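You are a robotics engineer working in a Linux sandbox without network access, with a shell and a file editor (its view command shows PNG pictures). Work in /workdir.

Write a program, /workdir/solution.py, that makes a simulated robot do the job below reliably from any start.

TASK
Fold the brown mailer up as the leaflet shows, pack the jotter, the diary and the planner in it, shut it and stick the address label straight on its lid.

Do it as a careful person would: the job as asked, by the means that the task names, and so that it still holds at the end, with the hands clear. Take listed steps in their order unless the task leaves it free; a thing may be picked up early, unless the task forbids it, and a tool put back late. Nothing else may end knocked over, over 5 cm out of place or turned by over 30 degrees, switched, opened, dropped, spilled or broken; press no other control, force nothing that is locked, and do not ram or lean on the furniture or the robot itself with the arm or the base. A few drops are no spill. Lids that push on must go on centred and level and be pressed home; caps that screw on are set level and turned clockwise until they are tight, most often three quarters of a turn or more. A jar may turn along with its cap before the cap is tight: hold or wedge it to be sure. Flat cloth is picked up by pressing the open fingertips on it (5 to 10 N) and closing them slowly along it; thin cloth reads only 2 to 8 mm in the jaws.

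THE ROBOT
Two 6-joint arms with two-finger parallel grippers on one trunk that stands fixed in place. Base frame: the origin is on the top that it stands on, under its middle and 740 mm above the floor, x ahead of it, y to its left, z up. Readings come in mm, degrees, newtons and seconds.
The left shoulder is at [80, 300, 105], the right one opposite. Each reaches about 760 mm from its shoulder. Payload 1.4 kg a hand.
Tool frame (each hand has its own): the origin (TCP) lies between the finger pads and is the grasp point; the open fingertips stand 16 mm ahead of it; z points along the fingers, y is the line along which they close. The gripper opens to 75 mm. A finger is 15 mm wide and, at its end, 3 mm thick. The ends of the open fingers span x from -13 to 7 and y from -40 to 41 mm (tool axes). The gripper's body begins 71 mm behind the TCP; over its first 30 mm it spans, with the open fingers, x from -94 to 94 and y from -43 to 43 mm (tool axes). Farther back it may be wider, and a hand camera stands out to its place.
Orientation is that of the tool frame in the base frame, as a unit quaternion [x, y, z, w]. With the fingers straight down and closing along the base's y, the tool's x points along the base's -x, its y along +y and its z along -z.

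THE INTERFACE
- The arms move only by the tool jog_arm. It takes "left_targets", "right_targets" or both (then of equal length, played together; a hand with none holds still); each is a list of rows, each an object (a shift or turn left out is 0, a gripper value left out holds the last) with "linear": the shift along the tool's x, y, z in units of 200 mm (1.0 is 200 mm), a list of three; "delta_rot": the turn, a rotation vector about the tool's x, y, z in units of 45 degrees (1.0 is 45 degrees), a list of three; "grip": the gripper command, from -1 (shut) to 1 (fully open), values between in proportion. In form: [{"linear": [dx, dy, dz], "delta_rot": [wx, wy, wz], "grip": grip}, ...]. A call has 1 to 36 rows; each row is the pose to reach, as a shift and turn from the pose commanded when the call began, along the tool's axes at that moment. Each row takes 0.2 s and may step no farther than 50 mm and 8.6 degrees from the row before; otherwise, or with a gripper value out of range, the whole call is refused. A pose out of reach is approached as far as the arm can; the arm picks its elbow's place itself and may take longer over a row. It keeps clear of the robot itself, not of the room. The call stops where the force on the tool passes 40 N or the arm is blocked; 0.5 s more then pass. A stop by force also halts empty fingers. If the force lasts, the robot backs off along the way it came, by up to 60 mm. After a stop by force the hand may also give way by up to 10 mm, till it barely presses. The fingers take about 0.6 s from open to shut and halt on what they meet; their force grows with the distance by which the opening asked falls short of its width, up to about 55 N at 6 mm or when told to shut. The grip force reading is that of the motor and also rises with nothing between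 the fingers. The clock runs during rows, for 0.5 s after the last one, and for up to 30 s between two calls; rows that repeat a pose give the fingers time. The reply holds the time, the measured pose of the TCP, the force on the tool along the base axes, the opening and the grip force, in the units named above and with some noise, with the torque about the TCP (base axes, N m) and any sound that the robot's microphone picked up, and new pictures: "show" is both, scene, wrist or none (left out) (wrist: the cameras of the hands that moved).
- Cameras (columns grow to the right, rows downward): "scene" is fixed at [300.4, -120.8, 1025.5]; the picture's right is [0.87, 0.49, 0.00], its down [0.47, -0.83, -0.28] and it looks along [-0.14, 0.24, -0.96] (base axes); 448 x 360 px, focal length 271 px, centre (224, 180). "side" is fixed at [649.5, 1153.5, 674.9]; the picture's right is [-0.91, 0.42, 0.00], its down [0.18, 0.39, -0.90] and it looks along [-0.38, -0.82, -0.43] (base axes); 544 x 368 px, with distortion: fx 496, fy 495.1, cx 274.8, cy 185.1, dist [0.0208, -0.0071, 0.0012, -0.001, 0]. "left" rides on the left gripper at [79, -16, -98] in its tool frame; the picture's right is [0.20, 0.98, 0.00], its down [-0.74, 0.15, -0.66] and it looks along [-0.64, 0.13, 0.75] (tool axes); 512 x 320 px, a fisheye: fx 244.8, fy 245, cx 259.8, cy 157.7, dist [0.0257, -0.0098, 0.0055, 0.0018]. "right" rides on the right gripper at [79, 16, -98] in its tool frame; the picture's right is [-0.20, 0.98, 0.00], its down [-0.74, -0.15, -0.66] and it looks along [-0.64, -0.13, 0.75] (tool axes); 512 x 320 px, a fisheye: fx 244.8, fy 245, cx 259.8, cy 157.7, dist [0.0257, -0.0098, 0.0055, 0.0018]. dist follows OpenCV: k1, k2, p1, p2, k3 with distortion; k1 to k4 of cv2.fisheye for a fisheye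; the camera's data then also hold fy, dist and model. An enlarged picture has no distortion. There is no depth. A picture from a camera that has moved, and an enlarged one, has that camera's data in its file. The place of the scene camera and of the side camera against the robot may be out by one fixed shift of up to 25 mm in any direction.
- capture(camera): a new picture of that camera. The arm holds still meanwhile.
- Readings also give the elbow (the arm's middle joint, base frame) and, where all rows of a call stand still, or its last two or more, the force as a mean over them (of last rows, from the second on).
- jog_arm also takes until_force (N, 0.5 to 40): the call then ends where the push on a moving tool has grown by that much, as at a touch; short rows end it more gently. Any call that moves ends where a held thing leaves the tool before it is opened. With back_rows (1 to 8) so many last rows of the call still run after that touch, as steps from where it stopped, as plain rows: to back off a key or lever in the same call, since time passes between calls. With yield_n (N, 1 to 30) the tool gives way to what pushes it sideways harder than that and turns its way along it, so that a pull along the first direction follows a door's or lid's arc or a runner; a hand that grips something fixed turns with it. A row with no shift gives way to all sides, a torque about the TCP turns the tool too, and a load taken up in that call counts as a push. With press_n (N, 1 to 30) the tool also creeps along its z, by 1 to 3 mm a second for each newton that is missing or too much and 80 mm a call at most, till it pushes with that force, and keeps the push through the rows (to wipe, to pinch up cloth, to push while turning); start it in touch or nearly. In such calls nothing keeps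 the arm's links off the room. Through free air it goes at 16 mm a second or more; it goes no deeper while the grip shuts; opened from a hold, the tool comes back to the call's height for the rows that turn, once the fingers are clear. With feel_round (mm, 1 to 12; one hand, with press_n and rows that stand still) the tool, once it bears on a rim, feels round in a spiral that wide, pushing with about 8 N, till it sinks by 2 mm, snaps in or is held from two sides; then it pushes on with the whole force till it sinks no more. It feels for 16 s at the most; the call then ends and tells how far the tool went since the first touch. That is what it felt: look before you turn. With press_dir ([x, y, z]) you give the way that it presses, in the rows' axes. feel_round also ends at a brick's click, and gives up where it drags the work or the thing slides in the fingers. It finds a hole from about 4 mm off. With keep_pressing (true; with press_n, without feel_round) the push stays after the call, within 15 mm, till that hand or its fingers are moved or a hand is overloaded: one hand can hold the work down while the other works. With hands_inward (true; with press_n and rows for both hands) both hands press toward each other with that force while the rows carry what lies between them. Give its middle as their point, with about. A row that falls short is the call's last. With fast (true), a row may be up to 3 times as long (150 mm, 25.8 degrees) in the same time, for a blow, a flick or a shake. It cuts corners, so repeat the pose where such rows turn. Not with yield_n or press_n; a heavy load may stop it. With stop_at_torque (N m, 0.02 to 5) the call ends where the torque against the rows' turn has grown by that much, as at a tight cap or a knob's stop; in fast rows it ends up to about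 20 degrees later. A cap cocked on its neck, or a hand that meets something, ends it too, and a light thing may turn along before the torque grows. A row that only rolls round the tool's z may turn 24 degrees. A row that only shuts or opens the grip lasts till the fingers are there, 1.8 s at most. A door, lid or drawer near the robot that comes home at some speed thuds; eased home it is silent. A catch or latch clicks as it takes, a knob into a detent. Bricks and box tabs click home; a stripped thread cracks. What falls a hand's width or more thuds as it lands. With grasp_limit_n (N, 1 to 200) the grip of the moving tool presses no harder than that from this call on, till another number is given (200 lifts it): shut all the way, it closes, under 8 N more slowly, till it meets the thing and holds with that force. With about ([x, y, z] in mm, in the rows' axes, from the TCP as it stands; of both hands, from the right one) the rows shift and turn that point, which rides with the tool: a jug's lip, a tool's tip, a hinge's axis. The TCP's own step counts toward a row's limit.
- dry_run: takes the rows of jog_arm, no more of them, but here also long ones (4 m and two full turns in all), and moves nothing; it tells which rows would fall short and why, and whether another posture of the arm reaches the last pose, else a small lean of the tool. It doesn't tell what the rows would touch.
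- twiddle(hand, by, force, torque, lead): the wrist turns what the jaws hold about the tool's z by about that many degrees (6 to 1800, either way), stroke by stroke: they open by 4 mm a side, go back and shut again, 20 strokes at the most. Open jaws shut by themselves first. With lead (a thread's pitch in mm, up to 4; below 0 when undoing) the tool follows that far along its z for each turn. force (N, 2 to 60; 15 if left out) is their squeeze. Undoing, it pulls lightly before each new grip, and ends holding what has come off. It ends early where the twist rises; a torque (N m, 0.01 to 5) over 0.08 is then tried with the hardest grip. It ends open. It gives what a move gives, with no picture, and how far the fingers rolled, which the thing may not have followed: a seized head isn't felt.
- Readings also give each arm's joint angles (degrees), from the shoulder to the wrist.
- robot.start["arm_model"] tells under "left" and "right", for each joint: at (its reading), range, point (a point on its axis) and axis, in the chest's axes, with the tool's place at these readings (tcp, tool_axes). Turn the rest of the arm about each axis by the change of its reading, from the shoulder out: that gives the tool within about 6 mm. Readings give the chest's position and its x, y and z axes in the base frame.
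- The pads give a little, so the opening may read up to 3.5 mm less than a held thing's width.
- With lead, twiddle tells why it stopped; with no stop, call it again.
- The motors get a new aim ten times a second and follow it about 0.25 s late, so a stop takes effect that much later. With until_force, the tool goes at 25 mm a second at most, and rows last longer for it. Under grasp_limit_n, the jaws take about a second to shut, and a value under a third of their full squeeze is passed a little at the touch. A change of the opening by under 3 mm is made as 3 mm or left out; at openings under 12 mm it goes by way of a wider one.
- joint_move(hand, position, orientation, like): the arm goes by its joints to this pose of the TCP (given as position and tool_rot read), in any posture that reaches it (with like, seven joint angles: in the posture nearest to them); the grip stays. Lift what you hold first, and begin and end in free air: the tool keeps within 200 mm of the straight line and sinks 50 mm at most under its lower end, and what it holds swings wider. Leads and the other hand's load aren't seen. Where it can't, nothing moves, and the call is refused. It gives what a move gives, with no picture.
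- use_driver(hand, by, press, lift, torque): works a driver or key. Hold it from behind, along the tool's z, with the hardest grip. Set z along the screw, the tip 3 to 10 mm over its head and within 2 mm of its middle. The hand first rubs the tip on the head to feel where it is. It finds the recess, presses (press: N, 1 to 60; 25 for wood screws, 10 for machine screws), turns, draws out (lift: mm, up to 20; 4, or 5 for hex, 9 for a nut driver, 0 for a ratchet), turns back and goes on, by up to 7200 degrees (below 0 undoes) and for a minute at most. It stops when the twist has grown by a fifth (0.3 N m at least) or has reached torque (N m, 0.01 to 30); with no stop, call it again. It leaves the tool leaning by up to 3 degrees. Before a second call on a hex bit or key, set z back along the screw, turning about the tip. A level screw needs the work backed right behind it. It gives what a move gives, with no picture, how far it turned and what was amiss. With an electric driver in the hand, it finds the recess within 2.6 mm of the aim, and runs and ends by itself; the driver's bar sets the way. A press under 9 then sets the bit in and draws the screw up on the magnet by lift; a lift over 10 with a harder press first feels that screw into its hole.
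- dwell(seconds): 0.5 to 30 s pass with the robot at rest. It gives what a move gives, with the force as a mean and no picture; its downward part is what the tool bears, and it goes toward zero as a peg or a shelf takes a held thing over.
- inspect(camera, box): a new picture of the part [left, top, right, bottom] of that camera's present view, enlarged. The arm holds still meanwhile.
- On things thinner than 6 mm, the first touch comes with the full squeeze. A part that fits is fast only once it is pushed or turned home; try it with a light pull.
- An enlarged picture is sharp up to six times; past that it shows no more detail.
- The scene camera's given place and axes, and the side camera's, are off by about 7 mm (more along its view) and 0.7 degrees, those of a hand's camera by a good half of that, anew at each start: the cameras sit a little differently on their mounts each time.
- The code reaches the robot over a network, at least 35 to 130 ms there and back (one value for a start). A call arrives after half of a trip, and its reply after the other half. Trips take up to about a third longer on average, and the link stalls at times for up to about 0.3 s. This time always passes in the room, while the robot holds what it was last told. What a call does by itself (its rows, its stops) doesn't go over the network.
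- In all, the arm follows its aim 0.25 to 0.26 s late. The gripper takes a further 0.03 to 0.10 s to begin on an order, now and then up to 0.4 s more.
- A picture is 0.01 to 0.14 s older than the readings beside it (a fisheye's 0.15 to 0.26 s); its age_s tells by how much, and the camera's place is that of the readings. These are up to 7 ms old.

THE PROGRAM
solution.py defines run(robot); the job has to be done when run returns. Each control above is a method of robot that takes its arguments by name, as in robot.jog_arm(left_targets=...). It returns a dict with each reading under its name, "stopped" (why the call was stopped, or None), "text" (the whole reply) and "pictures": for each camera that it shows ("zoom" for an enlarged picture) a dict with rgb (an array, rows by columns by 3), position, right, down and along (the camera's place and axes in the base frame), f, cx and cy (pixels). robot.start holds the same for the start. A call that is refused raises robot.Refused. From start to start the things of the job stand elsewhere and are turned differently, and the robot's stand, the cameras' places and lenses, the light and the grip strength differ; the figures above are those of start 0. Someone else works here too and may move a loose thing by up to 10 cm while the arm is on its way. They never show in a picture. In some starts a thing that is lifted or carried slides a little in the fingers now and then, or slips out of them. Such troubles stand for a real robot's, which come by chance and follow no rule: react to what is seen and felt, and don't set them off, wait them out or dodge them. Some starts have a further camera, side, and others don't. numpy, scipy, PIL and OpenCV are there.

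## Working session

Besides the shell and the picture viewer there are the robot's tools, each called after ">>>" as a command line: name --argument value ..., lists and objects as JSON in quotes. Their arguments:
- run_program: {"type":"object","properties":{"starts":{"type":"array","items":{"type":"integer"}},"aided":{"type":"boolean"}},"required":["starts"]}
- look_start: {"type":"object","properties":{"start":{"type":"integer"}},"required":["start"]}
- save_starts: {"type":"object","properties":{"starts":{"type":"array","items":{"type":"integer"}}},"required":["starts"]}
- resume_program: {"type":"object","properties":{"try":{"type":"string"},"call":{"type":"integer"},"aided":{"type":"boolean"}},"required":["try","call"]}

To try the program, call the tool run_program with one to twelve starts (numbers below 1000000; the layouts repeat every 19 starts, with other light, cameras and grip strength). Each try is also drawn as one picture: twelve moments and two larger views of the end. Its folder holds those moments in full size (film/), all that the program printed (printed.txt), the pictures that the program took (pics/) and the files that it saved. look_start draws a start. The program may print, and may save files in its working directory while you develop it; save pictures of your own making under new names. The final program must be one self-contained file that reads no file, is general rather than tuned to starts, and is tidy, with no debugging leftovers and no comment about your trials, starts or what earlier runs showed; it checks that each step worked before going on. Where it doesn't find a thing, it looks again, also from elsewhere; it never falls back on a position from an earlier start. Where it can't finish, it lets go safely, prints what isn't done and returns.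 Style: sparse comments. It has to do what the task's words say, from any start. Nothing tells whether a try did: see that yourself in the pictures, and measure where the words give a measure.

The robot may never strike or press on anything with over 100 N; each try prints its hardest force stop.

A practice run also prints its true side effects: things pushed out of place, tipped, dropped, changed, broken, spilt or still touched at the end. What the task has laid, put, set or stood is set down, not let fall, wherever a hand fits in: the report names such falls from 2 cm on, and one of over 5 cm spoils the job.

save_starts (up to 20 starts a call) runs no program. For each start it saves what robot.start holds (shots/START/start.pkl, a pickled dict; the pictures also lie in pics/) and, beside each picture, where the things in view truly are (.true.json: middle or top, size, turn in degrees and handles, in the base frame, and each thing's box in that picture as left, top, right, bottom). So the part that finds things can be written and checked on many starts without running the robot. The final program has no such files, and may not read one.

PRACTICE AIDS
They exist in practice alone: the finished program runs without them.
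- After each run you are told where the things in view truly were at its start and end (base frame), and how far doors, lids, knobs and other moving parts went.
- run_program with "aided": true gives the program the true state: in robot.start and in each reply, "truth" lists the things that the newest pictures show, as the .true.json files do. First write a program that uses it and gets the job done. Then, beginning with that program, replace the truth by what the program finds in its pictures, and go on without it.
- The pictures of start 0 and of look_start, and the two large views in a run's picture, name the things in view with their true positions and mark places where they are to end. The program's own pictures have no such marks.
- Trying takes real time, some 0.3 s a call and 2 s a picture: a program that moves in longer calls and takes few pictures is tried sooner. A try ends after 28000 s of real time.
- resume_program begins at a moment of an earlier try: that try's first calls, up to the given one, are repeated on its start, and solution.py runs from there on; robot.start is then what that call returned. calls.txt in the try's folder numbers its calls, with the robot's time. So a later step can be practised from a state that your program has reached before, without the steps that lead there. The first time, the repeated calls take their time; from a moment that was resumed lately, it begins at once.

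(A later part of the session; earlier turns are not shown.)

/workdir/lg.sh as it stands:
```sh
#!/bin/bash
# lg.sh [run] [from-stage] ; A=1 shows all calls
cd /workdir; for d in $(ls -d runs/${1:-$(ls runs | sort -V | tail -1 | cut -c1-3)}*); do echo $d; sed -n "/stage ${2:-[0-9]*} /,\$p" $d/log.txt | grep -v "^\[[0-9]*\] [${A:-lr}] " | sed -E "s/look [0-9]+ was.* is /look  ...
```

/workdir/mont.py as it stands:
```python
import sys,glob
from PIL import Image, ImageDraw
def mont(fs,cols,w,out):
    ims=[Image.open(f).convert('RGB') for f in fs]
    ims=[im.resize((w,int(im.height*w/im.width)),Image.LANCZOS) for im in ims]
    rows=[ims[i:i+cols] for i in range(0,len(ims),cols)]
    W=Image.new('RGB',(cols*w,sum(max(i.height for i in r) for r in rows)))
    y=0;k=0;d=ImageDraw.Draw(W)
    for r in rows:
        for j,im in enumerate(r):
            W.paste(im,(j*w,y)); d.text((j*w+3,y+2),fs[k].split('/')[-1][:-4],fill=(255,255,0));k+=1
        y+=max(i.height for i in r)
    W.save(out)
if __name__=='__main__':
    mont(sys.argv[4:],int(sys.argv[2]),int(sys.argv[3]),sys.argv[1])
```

```bash
cd /workdir && A=x N=200 ./lg.sh 074_start8 1 | sed -n '/\[74\]/,/\[125\]/p' | cut -c1-120; python3 mont.py v/a.png 3 500 $(ls runs/074_start8/pics/*right.png | tail -5) $(ls runs/074_start8/pics/*left.png | tail -1)
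```

```text
[74] r 157.6 [89, -117, 59] e [10, 5, -6] 4 F [1, 0, 1] o 75.0 
[75] r 164.5 [98, -131, 80] e [0, 1, 1] 1 F [0, 0, -1] o 75.0 
[76] # sight planner 0.78 [-4.0, 0.0] (0,-3,0) 0 t0,0
[77] r 166.1 [83, -129, 65] e [0, 0, 1] 1 F [0, 2, 1] o 75.0 
[78] ! 167.6 [84, -128, 27] e [0, 1, 8] 1 F [-1, 1, 1] o 75.0 {'right ': "row 5 (row 5: MEET the robot's body; short by 
[79] r 168.4 [84, -128, 27] e [0, 0, 0] 0 F [-1, 0, 2] o 75.0 
[80] r 169.5 [84, -130, 62] e [1, -2, -2] 0 F [0, 1, 0] o 75.0 
[81] # find planner 0.17 False
[82] r 176.7 [500, -271, 188] e [0, -1, -2] 0 F [-4, 0, -3] o 75.0 
[83] # find planner 0.59 (6,-3,0) 0 t0,0
[84] r 184.1 [85, -124, 79] e [-1, -1, 0] 0 F [1, 1, 1] o 75.0 
[85] # sight planner 0.79 [-6.5, 0.0] (-0,-3,0) 0 t0,0
[86] r 185.2 [81, -129, 65] e [-1, -1, 0] 1 F [2, 1, 1] o 75.0 
[87] ! 186.8 [81, -129, 30] e [-1, 0, 11] 1 F [0, 1, 0] o 75.0 {'right ': "row 5 (row 5: MEET the robot's body; short by
[88] r 187.6 [81, -129, 30] e [0, 0, 0] 0 F [0, -1, 2] o 75.0 
[89] r 188.7 [82, -130, 62] e [1, -2, -2] 0 F [0, 0, -2] o 75.0 
[90] # find planner 0.17 False
[91] r 196.3 [502, -269, 189] e [2, 1, -1] 0 F [-5, 0, -3] o 75.0 
[92] # find planner 0.59 (6,-3,0) 0 t0,0
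[93] l 197.9 [469, 544, 184] e [1, 0, 3] 0 F [1, 2, 1] o 13.7 
[94] l 205.6 [173, -111, 78] e [95, 9, 14] 5 F [1, -3, 1] o 13.7 
[95] l 208.2 [79, -121, 62] e [0, 0, -2] 0 F [-1, 4, -2] o 13.7 
[96] l 209.3 [78, -120, 34] e [-1, 0, 0] 0 F [0, 0, 0] o 13.7 
[97] l 213.3 [139, -90, 27] e [-11, -5, -7] 3 F [-3, -2, 7] o 13.6 
[98] l 214.5 [147, -85, 54] e [8, 4, -8] 3 F [2, -4, -1] o 13.7 
[99] l 215.7 [148, -85, 54] e [8, 5, -8] 3 F [0, 0, 0] o 74.5 
[100] l 217.5 [137, -92, 81] e [1, -1, 2] 0 F [1, -3, 0] o 74.5 
[101] l 218.4 [136, -91, 79] e [-1, 0, 0] 0 F [1, -2, 0] o 74.5 
[102] # sight planner 0.79 [-6.5, -4.0] (-2,-5,0) 0 t0,0
[103] l 219.4 [137, -96, 65] e [0, 2, 1] 0 F [-1, 2, 2] o 74.5 
[104] l 220.9 [138, -98, 19] e [2, 0, 0] 0 F [1, -3, 1] o 74.5 
[105] l 222.4 [137, -98, 18] e [1, 0, -1] 0 F [0, 0, -1] o 53.1 
[106] l 225.3 [209, -47, 63] e [0, 2, -1] 0 F [0, -1, -2] o 53.1 
[107] l 226.2 [209, -49, 65] e [1, -1, 1] 0 F [-1, 4, -1] o 53.1 
[108] l 227.8 [209, -50, 21] e [0, -1, 2] 0 F [2, -3, 7] o 53.1 
[109] l 228.7 [209, -49, 20] e [0, -1, 1] 0 F [-1, 3, 0] o 60.1 
[110] l 229.9 [209, -50, 61] e [1, -2, -3] 0 F [0, 1, -2] o 60.1 
[111] l 230.9 [209, -51, 62] e [1, -2, -2] 0 F [-1, 1, -1] o 75.0 
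[112] l 231.9 [208, -47, 79] e [-1, 2, 0] 0 F [0, -1, -2] o 75.0 
[113] # sight planner 0.73 [0.0, -2.5] (-0,-7,0) -2 t0,0
[114] l 232.8 [210, -51, 66] e [0, -1, 2] 1 F [0, 1, 0] o 75.0 
[115] l 234.4 [210, -50, 21] e [0, 0, 2] 1 F [0, -1, 1] o 75.0 
[116] l 235.9 [210, -50, 21] e [0, 0, 2] 0 F [0, -2, 2] o 53.3 
[117] l 237.9 [209, -50, 65] e [1, -2, 1] 0 F [2, -3, 1] o 53.3 
[118] l 238.9 [209, -49, 64] e [0, 0, 0] 0 F [0, -2, 0] o 53.3 
[119] l 240.4 [208, -48, 21] e [0, 0, 2] 0 F [-1, 1, 1] o 53.3 
[120] l 241.7 [208, -48, 20] e [0, 0, 1] 0 F [0, 0, 0] o 60.3 
[121] l 242.8 [208, -46, 62] e [-1, 2, -2] 0 F [-1, 4, -1] o 60.3 
[122] l 243.9 [208, -47, 63] e [-1, 2, -1] 0 F [0, 2, -1] o 75.0 
[123] l 244.8 [209, -49, 78] e [1, 0, -1] 0 F [-1, 2, -1] o 75.0 
[124] # sight planner 0.74 [1.5, -1.5] (0,-8,0) -2 t0,0
[125] l 246.0 [211, -49, 65] e [0, -1, 1] 0 F [0, 0, 2] o 75.0 
```

```bash
cd /workdir && wc -l src/*.py && cat mk.py
```

```text
  205 src/arm.py
  224 src/arm0.py
  107 src/base.py
   57 src/camera.py
   73 src/clear.py
   46 src/dev.py
   38 src/dev1.py
  141 src/dev2.py
   90 src/eyes.py
  128 src/fit.py
  761 src/job.py
   62 src/kin.py
   91 src/mailer.py
   73 src/match.py
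    1 src/model.py
   43 src/oldkin.py
   56 src/solids.py
 2196 total
"""mk.py [end] | mk.py run begin [end] : dev build"""
import sys,pickle,base64,glob,py_compile
a=[x for x in sys.argv[1:] if not x.endswith('.py')]; extra=''.join('\n\n'+open(x).read() for x in sys.argv[1:] if x.endswith('.py'))
head='RESUME=FIRST=None; OFFSET=BEGIN=0; END=%d\n'%(int(a[0]) if len(a)==1 else 99)
if len(a)>=2:
    d=sorted(glob.glob(f'runs/{a[0]}*'))[-1]; saved,first,_=pickle.load(open(d+'/ck.pkl','rb')); n,state=saved[int(a[1])]
    head=f'RESUME={base64.b64encode(state)!r}\nFIRST={base64.b64encode(pickle.dumps(first))!r}\nOFFSET={n}; BEGIN={a[1]}; END={a[2] if len(a)>2 else 99}\n'
    print('try',d[5:],'call',n)
open('solution.py','w').write(head+'\n\n'.join(open(f'src/{f}.py').read() for f in 'base kin solids mailer camera fit match arm eyes job dev dev2'.split())+extra)
py_compile.compile('solution.py',doraise=True)
```

```bash
cd /workdir && cat src/base.py src/arm.py
```

```text
import math
import re
from contextlib import suppress
from itertools import product
import numpy as np
import cv2
from scipy.spatial.transform import Rotation as Rot
from scipy.optimize import least_squares

EX, EY, EZ = np.eye(3)
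DOWN = np.diag([-1.0, 1.0, -1.0])
JOINTS = [0, 1, 3, 4, 5, 6]


def vec(*a):
    return np.array(a, float)


def unit(v):
    v = np.asarray(v, float)
    return v / np.linalg.norm(v)


def rot(axis, deg):
    x, y, z = axis
    c, s = math.cos(math.radians(deg)), math.sin(math.radians(deg))
    k = 1 - c
    return np.array([[c + x * x * k, x * y * k - z * s, x * z * k + y * s],
                     [x * y * k + z * s, c + y * y * k, y * z * k - x * s],
                     [x * z * k - y * s, y * z * k + x * s, c + z * z * k]])


def rotvec(R):
    return np.degrees(Rot.from_matrix(R).as_rotvec())


def from_rotvec(w):
    a = float(np.linalg.norm(w))
    return rot(np.asarray(w) / a, a) if a > 1e-9 else np.eye(3)


def pose(p=(0, 0, 0), R=None):
    T = np.eye(4)
    T[:3, 3] = p
    if R is not None:
        T[:3, :3] = R
    return T


def inv(T):
    return pose(-T[:3, :3].T @ T[:3, 3], T[:3, :3].T)


def apply(T, P):
    return np.asarray(P, float) @ T[:3, :3].T + T[:3, 3]


def hinge(point, axis, deg):
    R = rot(axis, deg)
    return pose(point - R @ point, R)


def blend(A, B, t):
    w = rotvec(A[:3, :3].T @ B[:3, :3])
    return pose(A[:3, 3] + t * (B[:3, 3] - A[:3, 3]), A[:3, :3] @ from_rotvec(t * w))


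def gap(A, B):
    return np.linalg.norm(A[:3, 3] - B[:3, 3]), np.linalg.norm(rotvec(A[:3, :3].T @ B[:3, :3]))


def wrap(a, period=360.0):
    return (a + period / 2) % period - period / 2


def aim(z, x=None, y=None):
    """Tool axes with the fingers along z, and x or y as near as may be to the one given."""
    z = unit(z)
    if x is not None:
        y = unit(np.cross(z, x))
    x = unit(np.cross(y, z))
    return np.column_stack([x, np.cross(z, x), z])


def shift(T, d):
    return pose(T[:3, 3] + d, T[:3, :3])


def flat_pose(x, y, yaw, z=0.0):
    return pose((x, y, z), rot(EZ, yaw))


def heading(v):
    return math.degrees(math.atan2(v[1], v[0]))


def yaw_of(T):
    return heading(T[:3, 1]) - 90


def toward(az, lean, roll=0):
    """Fingers leaning from straight down toward an azimuth; at roll 0 the camera trails them."""
    return rot(EZ, az) @ rot(EY, -lean) @ DOWN @ rot(EZ, roll)


def tip_at(p, R, part=(-2, 0, 16)):
    return pose(np.asarray(p, float) - R @ np.asarray(part, float), R)
class Trouble(Exception):
    pass


class Arm:
    """Poses are the true ones: the motors' readings, corrected by the offsets that the hand camera has shown."""

    SPEED = vec(1, 1, 1, 0.6, 0.6, 0.4)

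    def __init__(self, rig, side):
        self.rig, self.side = rig, side
        self.kin = Kinematics(rig.start['arm_model'][side], np.array(rig.start['chest position']))
        self.offsets, self.place, self.mount = np.zeros(6), np.eye(4), np.eye(4)
        self.load, self.bears = np.zeros((0, 4)), False
        self.read(rig.start)
        self.told, self.goal = self.shown, self.T

    def read(self, reply):
        s = self.side + '_'
        if s + 'position' in reply:
            self.shown = pose(reply[s + 'position'], Rot.from_quat(reply[s + 'tool_rot']).as_matrix())
            self.q = self.kin.inverse(self.shown)[0]
            self.force, self.opening = np.array(reply[s + 'contact_force']), reply[s + 'opening']

    @property
    def T(self):
        return self.forward(self.q)

    def forward(self, q):
        return self.place @ self.kin.forward(q + self.offsets)

    def solve(self, G):
        """The motors' angles for a pose, and their margin to the limits (below 0: out of reach)."""
        q, stretch = self.kin.inverse(inv(self.place) @ np.asarray(G))
        q = q - self.offsets
        return q, np.minimum(stretch, np.minimum(q - self.kin.lo, self.kin.hi - q).min(-1))

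    def balls(self, q=None, opening=None):
        q = self.q if q is None else q
        hand = np.vstack([hand_balls(self.side, self.opening if opening is None else opening), self.load])
        return np.concatenate([moved(self.forward(q), hand), link_balls(self.kin, q + self.offsets)], -2)

    def clearance(self, q, solids, opening=None, slim=0):
        """The least distance from all else; the upper arm, whose place is well known, may count as slimmer."""
        balls = self.balls(q, opening)
        balls[..., -16:-10, 3] -= slim
        hand, others = balls[..., :-16, :], np.vstack([self.other.balls(), self.rig.columns[self.other.side]])
        joints, t = self.kin.skeleton(q)[..., :2, None, :], np.linspace(0, 0.6, 6)[:, None]
        upper = joints[..., 0, :, :] * (1 - t) + joints[..., 1, :, :] * t
        own = ball_gap(hand, np.concatenate([upper, np.where(t, 43, 50) + 0 * upper[..., :1]], -1))
        own = np.minimum(own, solid_gaps(self.rig.feet, hand).min(-1))
        return np.minimum(np.minimum(solid_gaps(solids, balls).min(-1), own), ball_gap(balls, others) - 15)

    def follow(self, path, widths=None, hold=0, **how):
        """Plays a path of true poses."""
        q, margin = self.solve(path)
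        if margin.min() < -12:
            raise Trouble(f'out of reach for the {self.side} arm')
        for _ in range(4):
            near = self.forward(np.clip(q, self.kin.lo + 3, self.kin.hi - 3))
            near[:, :3, 3] = np.array(path)[:, :3, 3]
            q = self.solve(near)[0]
        todo = list(zip(self.kin.forward(np.clip(q, self.kin.lo + 2.5, self.kin.hi - 2.5)), widths or [None] * len(q)))
        todo += todo[-1:] * hold
        self.goal, misses = path[-1], 0
        while todo:
            todo = [(P, width) for (A, _), (B, width) in zip([(self.told, None)] + todo, todo) for P in stepped([A, B], 48, 8.3)]
            part, back = todo[:36], inv(self.told)
            rows = [{'linear': ((back @ P)[:3, 3] / 200).tolist(), 'delta_rot': (rotvec((back @ P)[:3, :3]) / 45).tolist(),
                     **({} if width is None else {'grip': float(np.clip(width / 37.5 - 1, -1, 1))})} for P, width in part]
            reply = self.rig.call('jog_arm', **{self.side + '_targets': rows}, **how)
            why = reply['stopped'] or next((text for key, text in reply.items() if 'out of reach' in key), None)
            if not why:
                self.told, todo = part[-1][0], todo[36:]
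                continue
            row = int((re.findall(r'row (\d+)', why) or [1])[0])
            self.told, todo, misses = self.shown, todo[row:], misses + 1
            if 'held thing left' in why and not self.bears:
                continue
            if reply['stopped'] or misses > 5 or np.max(gap(self.shown, part[row - 1][0])) > (15 if todo else 7):
                self.goal = self.T
                raise Trouble(f'the {self.side} arm: {why}')

    def line(self, *goals, step=15, turn=6, width=None, hold=0, **how):
        path = stepped([self.goal, *goals], step, turn)
        self.follow(path, [width] * len(path), hold, **how)

    def back_along(self, path, most=99):
        reached = int(np.argmin([sum(gap(P, self.T)) for P in path]))
        self.follow(path[reached::-1][:most])

    def grip(self, width, **how):
        self.follow([self.goal], [width], **how)
        return self.opening

    def settle(self, within=1.5, times=3):
        for _ in range(times):
            d, a = gap(self.T, self.goal)
            if d < within and a < within:
                break
            self.told = self.shown
            self.follow([self.goal], hold=1)

    def route(self, q0, q1, solids, opening, berth):
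        """A way through joint space that keeps its distance, by two trees grown toward each other."""
        ends = np.array([q0, q1])
        room = self.clearance(ends, solids, opening, 0.8 * berth) - 1

        def length(a, b):
            return np.linalg.norm((a - b) * self.SPEED, axis=-1)

        def free(a, b):
            q = np.linspace(a, b, 2 + int(length(a, b) / 1.5))
            need = np.minimum(berth, (room + 0.8 * np.maximum(length(q[:, None], ends) - 2, 0)).min(-1))
            bad = self.clearance(q, solids, opening, 0.8 * berth) < need
            return q[:bad.argmax()] if bad.any() else q, not bad.any()

        way = [q0, q1] if free(q0, q1)[1] else None
        trees, random = ([[q0]], [[q1]]), self.rig.random
        for i in range(250):
            if way:
                break
            target = q0 + random.random() * (q1 - q0) + random.normal(size=6) * (8 + i / 10) / self.SPEED
            target = np.clip(target, self.kin.lo + 5, self.kin.hi - 5)
            branches = []
            for tree in trees[::1 if i % 2 else -1]:
                branch = tree[length(np.array([b[-1] for b in tree]), target).argmin()]
                part, reached = free(branch[-1], target)
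                if len(part) < 3 and not reached:
                    break
                target = part[-1]
                tree.append(branch + [target])
                branches.append(tree[-1])
            if len(branches) == 2 and reached:
                way = trees[0][-1] + trees[1][-1][-2::-1]
        if not way:
            return self.route(q0, q1, solids, opening, berth - 11) if berth > 11 else None
        for _ in range(3 if len(way) > 2 else 0):
            fine = np.vstack([np.linspace(a, b, 3, endpoint=False) for a, b in zip(way, way[1:])] + [way[-1]])[::-1]
            way, i = [fine[0]], 0
            while i < len(fine) - 1:
                i = next((j for j in range(len(fine) - 1, i + 1, -1) if free(fine[i], fine[j])[1]), i + 1)
                way.append(fine[i])
        return way if np.allclose(way[0], q0) else way[::-1]

    def travel(self, G, width=None):
        q1, margin = self.solve(G)
        if margin < 0:
            raise Trouble(f'out of reach for the {self.side} arm')
        if width is not None and abs(width - self.opening) > 4:
            self.grip(width)
        for berth in (25, 25, 38):
            self.told = self.shown
            way = self.route(self.q, q1, self.rig.solids(), self.opening, berth)
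            if not way:
                continue
            path = [self.T]
            for a, b in zip(way, way[1:]):
                n = 2 + int(np.abs((b - a) * self.SPEED).max() / 2.5)
                path += list(self.forward(a + (b - a) * np.sin(np.linspace(0, math.pi / 2, n)[1:, None]) ** 2))
            try:
                self.follow(path[1:])
                return self.settle(2.5, 2)
            except Trouble:
                self.back_along(path, 12)
        raise Trouble(f'no free way for the {self.side} arm')

    def eased(self, G, margin=7):
        """The pose, leaned outward about the TCP as far as the wrist needs."""
        for _ in range(3):
            over = self.solve(G)[0][3] - self.kin.hi[3] + margin
            if over > 0:
                across = unit(np.cross(G[:3, 3] - self.kin.foot, EZ))
                G = pose(G[:3, 3], rot(across, 0.8 * over) @ G[:3, :3])
        return G

    def withdraw(self, distance=50, width=None):
        self.line(self.eased(self.goal @ pose((0, 0, -distance))), width=width)


def stepped(poses, step, turn):
    path = []
    for A, B in zip(poses, poses[1:]):
        d, a = gap(A, B)
        n = max(1, math.ceil(d / step), math.ceil(a / turn))
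        path += [blend(A, B, (i + 1) / n) for i in range(n)]
    return path


class Rig:
    heard = ''

    def __init__(self, robot):
        self.robot, self.start, self.random = robot, robot.start, np.random.default_rng(0)
        self.left, self.right = self.arms = Arm(self, 'left'), Arm(self, 'right')
        self.left.other, self.right.other = self.right, self.left
        self.columns = {a.side: np.array([(*a.kin.foot[:2], z, 60) for z in (20, 60, 100)]) for a in self.arms}
        self.feet = [block(pose(a.kin.foot), (-37, 37), (-105, 105), 0, 64) for a in self.arms]

    def call(self, name, **arguments):
        reply = getattr(self.robot, name)(**arguments)
        self.heard += reply.get('heard') or ''
        for arm in self.arms:
            arm.read(reply)
        return reply
```

```bash
cd /workdir && sed -n 1,400p src/job.py
```

```text
SIGN = {1: '+', -1: '-'}
LABEL_PLACE = flat_pose(0, 0, 180, 65.5)


def panel(M, name, **folds):
    return panel_poses(M, folds)[name]


def level(M):
    return flat_pose(*M[:2, 3], yaw_of(M))


def label_pinch(az, dip, height=0.0):
    return tip_at((33, -18, height), toward(az, 90 - dip, 90), (-2, 0, 10))


class Job(Rig):
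    def __init__(self, robot):
        super().__init__(robot)
        self.M, self.folds, self.edge, self.books, self.held = None, {}, None, {}, None

    jaws, borne, label = 60, 0, None

    def solids(self, low=True, mailer=True):
        """What the arms keep clear of: the post, the leaflet stands, the bench's other things and the work itself."""
        I, edge = np.eye(4), self.edge or 420
        out = [post((0, 0), 30, 1500), post((0, 0), 48, 100), block(pose((-72, 0, 0), rot(EY, -25)), (-400, 0), (-900, 900), -40, 400),
               block(I, (edge - 215 if self.edge else 130, edge - 185), (-900, -338), 0, 205)]
        if low:
            out += [block(I, (-400, edge), (-900, 900), -40, 0), block(I, (-400, edge), (-900, -170), 0, 35)]
        if self.label is None:
            out.append(block(I, (-400, edge), (390, 900), 0, 80))
        else:
            out.append(block(self.label, (-103, 17), FEEDER[2:], -75, 0))
        out += [block(T, (-27, 27), (-43, 43), 0, 16) for T in self.books.values()]
        if mailer and self.M is not None:
            out += [prism(T, PANELS[name][3], 0, CARD) for name, T in panel_poses(self.M, self.folds).items()]
        return out

    def room(self, arm, path, opening, low=True):
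        """How far a path keeps from the joints' limits and from all but the mailer."""
        q, margin = arm.solve(path)
        return min(2 * margin.min(), arm.clearance(q, self.solids(low, False), opening).min())

    def rest(self, arm):
        G = pose((470, 540, 190), toward(30, 35)) if arm is self.left else pose((500, -270, 190), toward(4, 35))
        if gap(arm.T, G)[0] > 25:
            arm.travel(G)

    def wait(self, seconds):
        self.call('dwell', seconds=seconds)

    def survey(self):
        """Finds the blank, then learns from it how far the arms and cameras are out."""
        eyes = self.eyes
        self.rest(self.left)
        self.find_blank()
        view = eyes.scene(apply(self.M, [(x, y, 0) for x in (-297, 124) for y in (-236, 236)]), 10)
        M = self.M
        scene = refine(view, lambda u: (nudged(view.T, u * SCENE_ERRORS), M, {}), np.zeros(6), (12, 8, 4, 3))[1]
        sights, u = [], np.zeros(43)
        for arm in self.arms:
            for G in eyes.viewpoints(arm, M, 8):
                try:
                    arm.travel(G)
                except Trouble:
                    continue
                seen = eyes.hand(arm)

                def state(v):
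                    return nudged(seen.T, v * (15, 15, 15, 4, 4, 4)), M, {}

                edges = refine(seen, state, align(seen, state, 6))[1]
                if edges.good > max(70, 0.7 * edges.expected):
                    sights.append(edges)
            self.rest(arm)
        u, self.M = eyes.adjust(M, scene, sights, u)
        for arm in self.arms:
            arm.goal = arm.T
        for e in sights:
            e.view.T = eyes.camera(e.view.arm, e.view.q)
        self.edge = eyes.table_edge([e.view for e in sights])
        self.note('calibration', len(sights), u[:34].reshape(2, -1) * ARM_ERRORS, self.edge)

    def find_blank(self):
        view = self.eyes.scene()
        best = None
        for yaw in (-25, 0, 25):
            def state(u):
                return view.T, flat_pose(*(vec(230, 170, yaw) + u * (80, 80, 20))), {}
            u, edges = refine(view, state, align(view, state, 3, (10, 4)), (6, 4))
            if best is None or edges.good > best[0]:
                best = edges.good, state(u)[1]
        self.M = best[1]

    def vantages(self, arm, points):
        """Takes the hand camera over each of these points in turn."""
        for x, y in points:
            ways = [arm.eased(pose((x, y, z), toward(heading((x, y, 0) - arm.kin.foot), lean))) for z in (210, 170) for lean in (0, 20)]
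            try:
                arm.travel(max(ways, key=lambda G: min(self.room(arm, [G], 75), 15)))
            except Trouble:
                continue
            yield self.eyes.hand(arm)

    def spot(self, view, name, near, reach, least):
        return spot_book(view, name, near, reach, least, [T for other, T in self.books.items() if other != name])

    def find_book(self, name):
        """Looks over the whole bench: from above, then through each hand."""
        def views():
            yield self.eyes.scene([(x, y, 0) for x in (-40, 390) for y in (-520, 160)])
            for arm in self.arms:
                self.rest(arm)
            yield self.eyes.scene()
            yield from self.vantages(self.right, [(self.edge - 60, -400), (250, -150)])
            self.rest(self.right)
            yield from self.vantages(self.left, [(260, 120)])

        for view in views():
            T = self.spot(view, name, flat_pose(170, -90, 0), 440, 0.35)
            self.note('find', name, spot_book.score, self.book_error(name, T))
            if T is not None and -70 < T[0, 3] < self.edge + 20:
                self.books[name] = T
                return
        raise Trouble(f'the {name} is not to be seen')

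    def book_grasp(self, name, berth):
        """An arm and its pose across the book, upright and central if that may be. None if no hand fits."""
        T, ways = self.books.pop(name), []
        for arm, az, lean, along in product(self.arms, (90, -90), (0, 15, -15, 30, -30), (0, 18, -18)):
            G = T @ tip_at((0, along, 3 + abs(lean) / 10), toward(az, lean))
            room = self.room(arm, [G, arm.eased(shift(G, (0, 0, 60)))], 75, False)
            cost = 10 * (lean != 0) + abs(lean) / 3 + abs(along) / 4 + abs(arm.solve(G)[0][5]) / 30 + 45 * (arm is self.left)
            if room > berth:
                ways.append((min(room, 14) * 3 - cost, arm, G))
        self.books[name] = T
        return max(ways, key=lambda way: way[0])[1:] if ways else None

    def draw_out(self, name):
        """Where no fingers fit beside the book, their tips on its cover draw it into the open."""
        T, ways = self.books.pop(name), []
        fixtures = [post((0, 0), 50, 20)] + self.feet
        for aside in (0, 30, -30, 60, -60):
            way = 80 * rot(EZ, aside) @ unit(vec(200, -60, 0) - T[:3, 3])
            free = solid_gaps(fixtures, moved(shift(T, way / 2), BOOK_BALLS)).min()
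            for arm, y, az in product(self.arms, (0, -22, 22), range(0, 360, 30)):
                G = tip_at(apply(T, (0, y, BOOK[2] + 2)), toward(az, 0))
                room = self.room(arm, [arm.eased(shift(G, (0, 0, 30)))] + [shift(G, t * way) for t in np.linspace(0, 1, 5)], 14, False)
                ways.append((min(room, 12) + min(free, 0) - abs(y) / 8 - abs(aside) / 10, arm, [G, shift(G, way)]))
        _, arm, path = max(ways, key=lambda way: way[0])
        self.rest(arm.other)
        self.stroke(arm, path, 14, 6)
        self.books[name] = shift(T, 0.8 * (path[1] - path[0])[:3, 3])

    def sight_book(self, name, berth=9):
        """Brings a hand over the book, and makes sure through its camera that the book is still there."""
        for _ in range(7):
            if name not in self.books:
                self.find_book(name)
            grasp = self.book_grasp(name, berth)
            if not grasp:
                self.draw_out(name)
                continue
            arm, G = grasp
            self.rest(arm.other)
            arm.travel(arm.eased(shift(G, (0, 0, 60))), 75)
            was = self.books.pop(name)
            T = self.spot(self.eyes.hand(arm), name, was, 130, 0.55)
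            self.note('sight', name, spot_book.score, T is not None and (inv(was) @ T)[:2, 3], self.book_error(name, T))
            if T is not None:
                self.books[name] = T @ flat_pose(0, 0, 180 * round(yaw_of(inv(was) @ T) / 180))
                grasp = self.book_grasp(name, berth)
                if gap(was, T)[0] < 30 and grasp and grasp[0] is arm:
                    return grasp
        raise Trouble(f'the {name} is not to be found under the hand')

    def carry_path(self, arm, G, end, height, approach):
        """A level way over the table that keeps its distance; the last stretch comes along the approach, unturned."""
        turn = (arm.solve(end)[0] - arm.solve(G)[0]) @ (arm.kin.sign[0], 0, 0, 0, 0, arm.kin.sign[2])
        turn += wrap(yaw_of(end @ inv(G)) - turn)
        first, last, solids, ways = G[:2, 3], end[:2, 3] - approach, self.solids(), []
        for via in [(first + last) / 2] + [vec(x, y) for x in (140, 190, 240, 290) for y in range(-330, 151, 80)]:
            legs = np.linalg.norm(via - first), np.linalg.norm(last - via)
            path = [arm.eased(pose((*p, height + 19), rot(EZ, turn * t) @ G[:3, :3]))
                    for p, t in ((first, 0), (via, legs[0] / (sum(legs) + 1)), (last, 1), (end[:2, 3], 1))]
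            q, margin = arm.solve(stepped(path[:3], 25, 12))
            room = np.minimum(arm.clearance(q, solids, BOOK[0]), 25)
            ways.append((min(margin.min(), 3) * 50 + room.min() * 20 + room.mean() * 10 - sum(legs), path))
        return max(ways, key=lambda way: way[0])[1]

    def carry_book(self, name, arm, G, target, height, approach=(0, 0)):
        """False if the book was missed, or lost on the way."""
        hold = inv(self.books.pop(name)) @ G
        end = max((target @ flat_pose(0, 0, a) @ hold for a in (0, 180)),
                  key=lambda P: min(self.room(arm, [P, arm.eased(shift(P, (0, 0, height)))], 60, False), 14) - abs(arm.solve(P)[0][5]) / 30)
        arm.travel(arm.eased(shift(G, (0, 0, 45))))
        path = [G]
        try:
            arm.line(G, step=10)
            if abs(arm.grip(0) - BOOK[0]) < 5:
                arm.load, arm.bears = moved(inv(hold), BOOK_BALLS), True
                path += stepped([G, *self.carry_path(arm, G, end, height, approach)], 15, 6)
                arm.follow(path[1:], hold=1)
                arm.settle()
                arm.line(end, step=10)
                if arm.opening > 45:
                    self.books[name] = target
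        except Trouble:
            if arm.bears and arm.opening > 45:
                arm.back_along(path)
        arm.load, arm.bears = arm.load[:0], False
        arm.grip(60 if name in self.books else min(75, arm.opening + 15))
        arm.line(arm.eased(shift(arm.goal, (0, 0, max(0, height + 19 - arm.goal[2, 3])))))
        return name in self.books

    def park(self, name):
        """Lays the book aside, at the right; the left hand passes on what only it can reach."""
        spot = flat_pose(self.edge - 48, -245 - 100 * list(COVERS).index(name), 0)
        for berth in (9, 9, 15, 15, 15, 15):
            arm, G = self.sight_book(name, berth)
            if self.carry_book(name, arm, G, spot if arm is self.right else flat_pose(210, -50, 45), 45) and arm is self.right:
                return
        raise Trouble(f'the {name} cannot be moved')

    def clear_table(self):
        for name in COVERS:
            self.find_book(name)
        for name in sorted(COVERS, key=lambda name: -self.books[name][0, 3]):
            self.park(name)
        self.rest(self.right)

    def stroke(self, arm, path, width, force):
        """Moves the fingertips along the table, pressing."""
        arm.travel(arm.eased(shift(path[0], (0, 0, 30))), width)
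        try:
            arm.line(path[0], step=10)
            arm.follow([path[0]] * 5 + stepped(path, 8, 3), hold=2, press_n=force)
            away = vec(0, 0, 35)
        except Trouble:
            away = (path[0] - arm.T)[:3, 3] / 2 + (0, 0, 35)
        arm.told, arm.goal = arm.shown, arm.T
        arm.line(arm.eased(shift(arm.T, away)))

    def slide_blank(self):
        """Turns the flat blank by its edge and draws it forward until the front wall juts over the table's edge."""
        for _ in range(16):
            self.look()
            M, turn = self.M, wrap(-22 - yaw_of(self.M))
            side = -np.sign(turn)
            if abs(turn) > 5:
                way = vec(self.edge - 25 - apply(M, (68, -205, 0))[0], 150 - M[1, 3], 0)
            else:
                way = vec(self.edge + 34, 37, 0) - apply(M, (124, -72, 0))
            if abs(turn) > 5 and -15 < way[0] < 60 and abs(way[1]) < 80:
                path, turn = [pose(apply(M, (side * 68, -205, 17)), toward(60, 0))], np.clip(turn, -24, 24)
                for t in np.linspace(0, 1, 8):
                    path.append(shift(path[-1], -side * (16 + abs(turn) / 0.18) / 8 * rot(EZ, t * turn) @ M[:3, 0]))
                self.rest(self.left)
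                self.stroke(self.right, path, 0, 2)
                self.rest(self.right)
            elif abs(way[0]) > 5 or abs(way[1]) > 20:
                way[1] *= abs(way[1]) > 12
                far = np.linalg.norm(way)
                way *= (min(1.15 * far, 120) + min(19, 10 + far)) / far
                spots = [pose(apply(M, (x, y, CARD + 17)), toward(0, 0, roll)) for y in (0, -35, -70) for x in (-15, 20) for roll in (90, -90)]
                G = max(spots, key=lambda G: min(self.room(self.left, [G, shift(G, way)], 75, False), 15))
                self.stroke(self.left, [G, shift(G, way)], 75, 11)
            else:
                return self.rest(self.left)
        raise Trouble('the blank does not follow the fingers')

    def raise_front(self):
        arm, M = self.right, self.M
        hold = pose((112, -72, CARD / 2), aim(rot(EZ, 133) @ EX, y=EZ))

        def at(a):
            return shift(panel(M, 'front', front=a) @ hold, (0, 0, min(4, a / 15)))

        arm.travel(at(25) @ pose((0, 0, -45)), 75)
        arm.line(at(25), step=10)
        if arm.grip(0) < 1:
            raise Trouble('the front wall is not between the fingers')
        arm.follow([at(a) for a in range(30, 121, 5)], hold=15)
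        arm.follow([at(a) for a in range(115, 69, -5)])
        arm.grip(50)
        arm.withdraw()
        self.folds['front'] = 63
        self.rest(arm)

    def take_front(self, y, lean, angle):
        """The left hand takes the front wall from above; self.held is its pose on that wall."""
        arm, M = self.left, level(self.M)
        self.held = pose((104, y, CARD / 2), aim(rot(EZ, 180 + np.sign(y) * lean) @ EX, x=np.sign(y) * EY))
        G = panel(M, 'front', front=angle) @ self.held
        slack = (panel(M, 'front', **self.folds) @ self.held - G)[:3, 3] * (1, 1, 0)
        G = shift(G, slack)
        arm.travel(arm.eased(G @ pose((0, 0, -55))), self.jaws)
        arm.line(G, step=10)
        if arm.grip(0) < 1:
            raise Trouble('the front wall is not between the fingers')
        self.M, self.folds['front'], self.borne = shift(M, slack), angle, 0

    def holder_pose(self, M, angle=None):
        return panel(M, 'front', front=self.folds['front'] if angle is None else angle) @ self.held

    def move_box(self, *goals, lift=2):
        path, hand = stepped([self.M, *goals], 10, 4), inv(self.M) @ shift(self.left.goal, (0, 0, self.borne))
        self.left.follow([shift(M @ hand, (0, 0, lift)) for M in path] + [path[-1] @ hand], hold=1)
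        self.M, self.borne = goals[-1], 0

    def let_go(self):
        self.left.grip(self.jaws - 8)
        self.left.withdraw(55)
        self.held = None

    def set_front(self):
        self.look('front')
        self.take_front(45, 12, 80)
        self.move_box(flat_pose(352, 138, 0))
        self.left.follow([shift(self.holder_pose(self.M, a), (0, 0, 2)) for a in range(85, 156, 5)])
        self.wait(25)
        self.left.follow([self.holder_pose(self.M, a) for a in range(150, 89, -5)])
        self.folds['front'] = 90

    def raise_back(self):
        arm, M = self.right, self.M
        self.move_box(M @ hinge(vec(0, 236, 0), -EX, 20), lift=0)
        self.M, self.folds['front'] = self.M @ hinge(vec(59, 0, 0), EY, -6), 84
        self.look('front', tilted=True)
        hold = pose((-103, -133, CARD / 2), aim(rot(EZ, 67) @ EX, x=EX))
        G = panel(self.M, 'back ear-', **self.folds) @ hold
        arm.travel(G @ pose((0, 0, -40)), 55)
        arm.line(G, step=10)
        if arm.grip(0) < 1:
            raise Trouble('the back ear is not between the fingers')
        self.let_go()
        self.left.travel(pose((220, 720, 230), toward(70, 35)))

        def box(t, pitch):
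            return M @ flat_pose(-72 * t, -6 - 12 * t, -12 * t) @ hinge(vec(59, 0, 0), EY, pitch)

        def at(a, t, pitch):
            return panel(box(t, pitch), 'back ear-', **{'back': a, 'back ear-': np.interp(a, (122, 165), (0, -36))}) @ hold

        arm.line(at(0, 0, 34), step=8, turn=4)
        arm.follow([at(a, min(1, a / 70), np.interp(a, (0, 90), (34, 22))) for a in range(5, 166, 4)], hold=3)
        self.M, self.folds['back'] = box(1, 31), 146
        self.look('back', tilted=True)
        self.wait(30)
        arm.follow([at(a, 1, np.interp(a, (90, 120), (6, 22))) for a in range(160, 89, -5)], hold=1)
        arm.grip(40)
        arm.withdraw()
        self.M, self.folds['back'] = box(1, 0), 85
        self.rest(arm)

    def hold_for(self, s):
        self.look('front', 'back', 'lid')
        self.rest(self.right)
        self.take_front(78 if s < 0 else -68, 22, 86)
        if s < 0:
            self.move_box(flat_pose(275, 145, 5))
        else:
            tip = hinge(vec(0, -100, 0), EX, 4)
            self.move_box(self.M @ tip, flat_pose(290, 110, -100) @ tip, flat_pose(305, 110, -150) @ tip,
                          flat_pose(275, 160, 168) @ tip, flat_pose(275, 160, 168))
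        self.bear_down()

    def bear_down(self):
        self.left.settle()
        self.left.line(shift(self.left.goal, (0, 0, self.borne - 2)))
        self.borne = 2

    def regrip(self, angle):
        """The wall turns a little between the pads whenever they bear the box."""
        self.left.grip(30)
        self.look('front')
        self.M, self.folds['front'], self.borne = level(self.M), angle, 0
        self.left.line(self.holder_pose(self.M))
        self.left.settle()
        self.left.grip(0)
        self.bear_down()

    def fold_ear(self, s, end):
        arm, name = self.right, f'{end} ear{SIGN[s]}'
        self.look('back', 'lid')
        x, first, last = (-99, vec(80, 60, 70), vec(135, 50, 20)) if end == 'back' else (95, vec(95, 45, 0), vec(62, 50, -12))
        wall = self.folds[end]

        def at(a):
            az, lean, roll = first + (last - first) * max(a, 0) / 165
            folds = {name: a, end: np.interp(a, (90, 160), (wall, min(wall, 68) if end == 'back' and s < 0 else wall - 2))}
            p = apply(panel(self.M, name, **folds), (x, s * 136, -4))
            return tip_at(p, self.M[:3, :3] @ toward(-s * az, lean, -s * roll))

        arm.travel(at(-30) @ pose((0, 0, -50)), 0)
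        arm.line(at(-30), step=10)
        arm.follow([at(a) for a in range(-22, 169, 10)])
        self.look(name)
```

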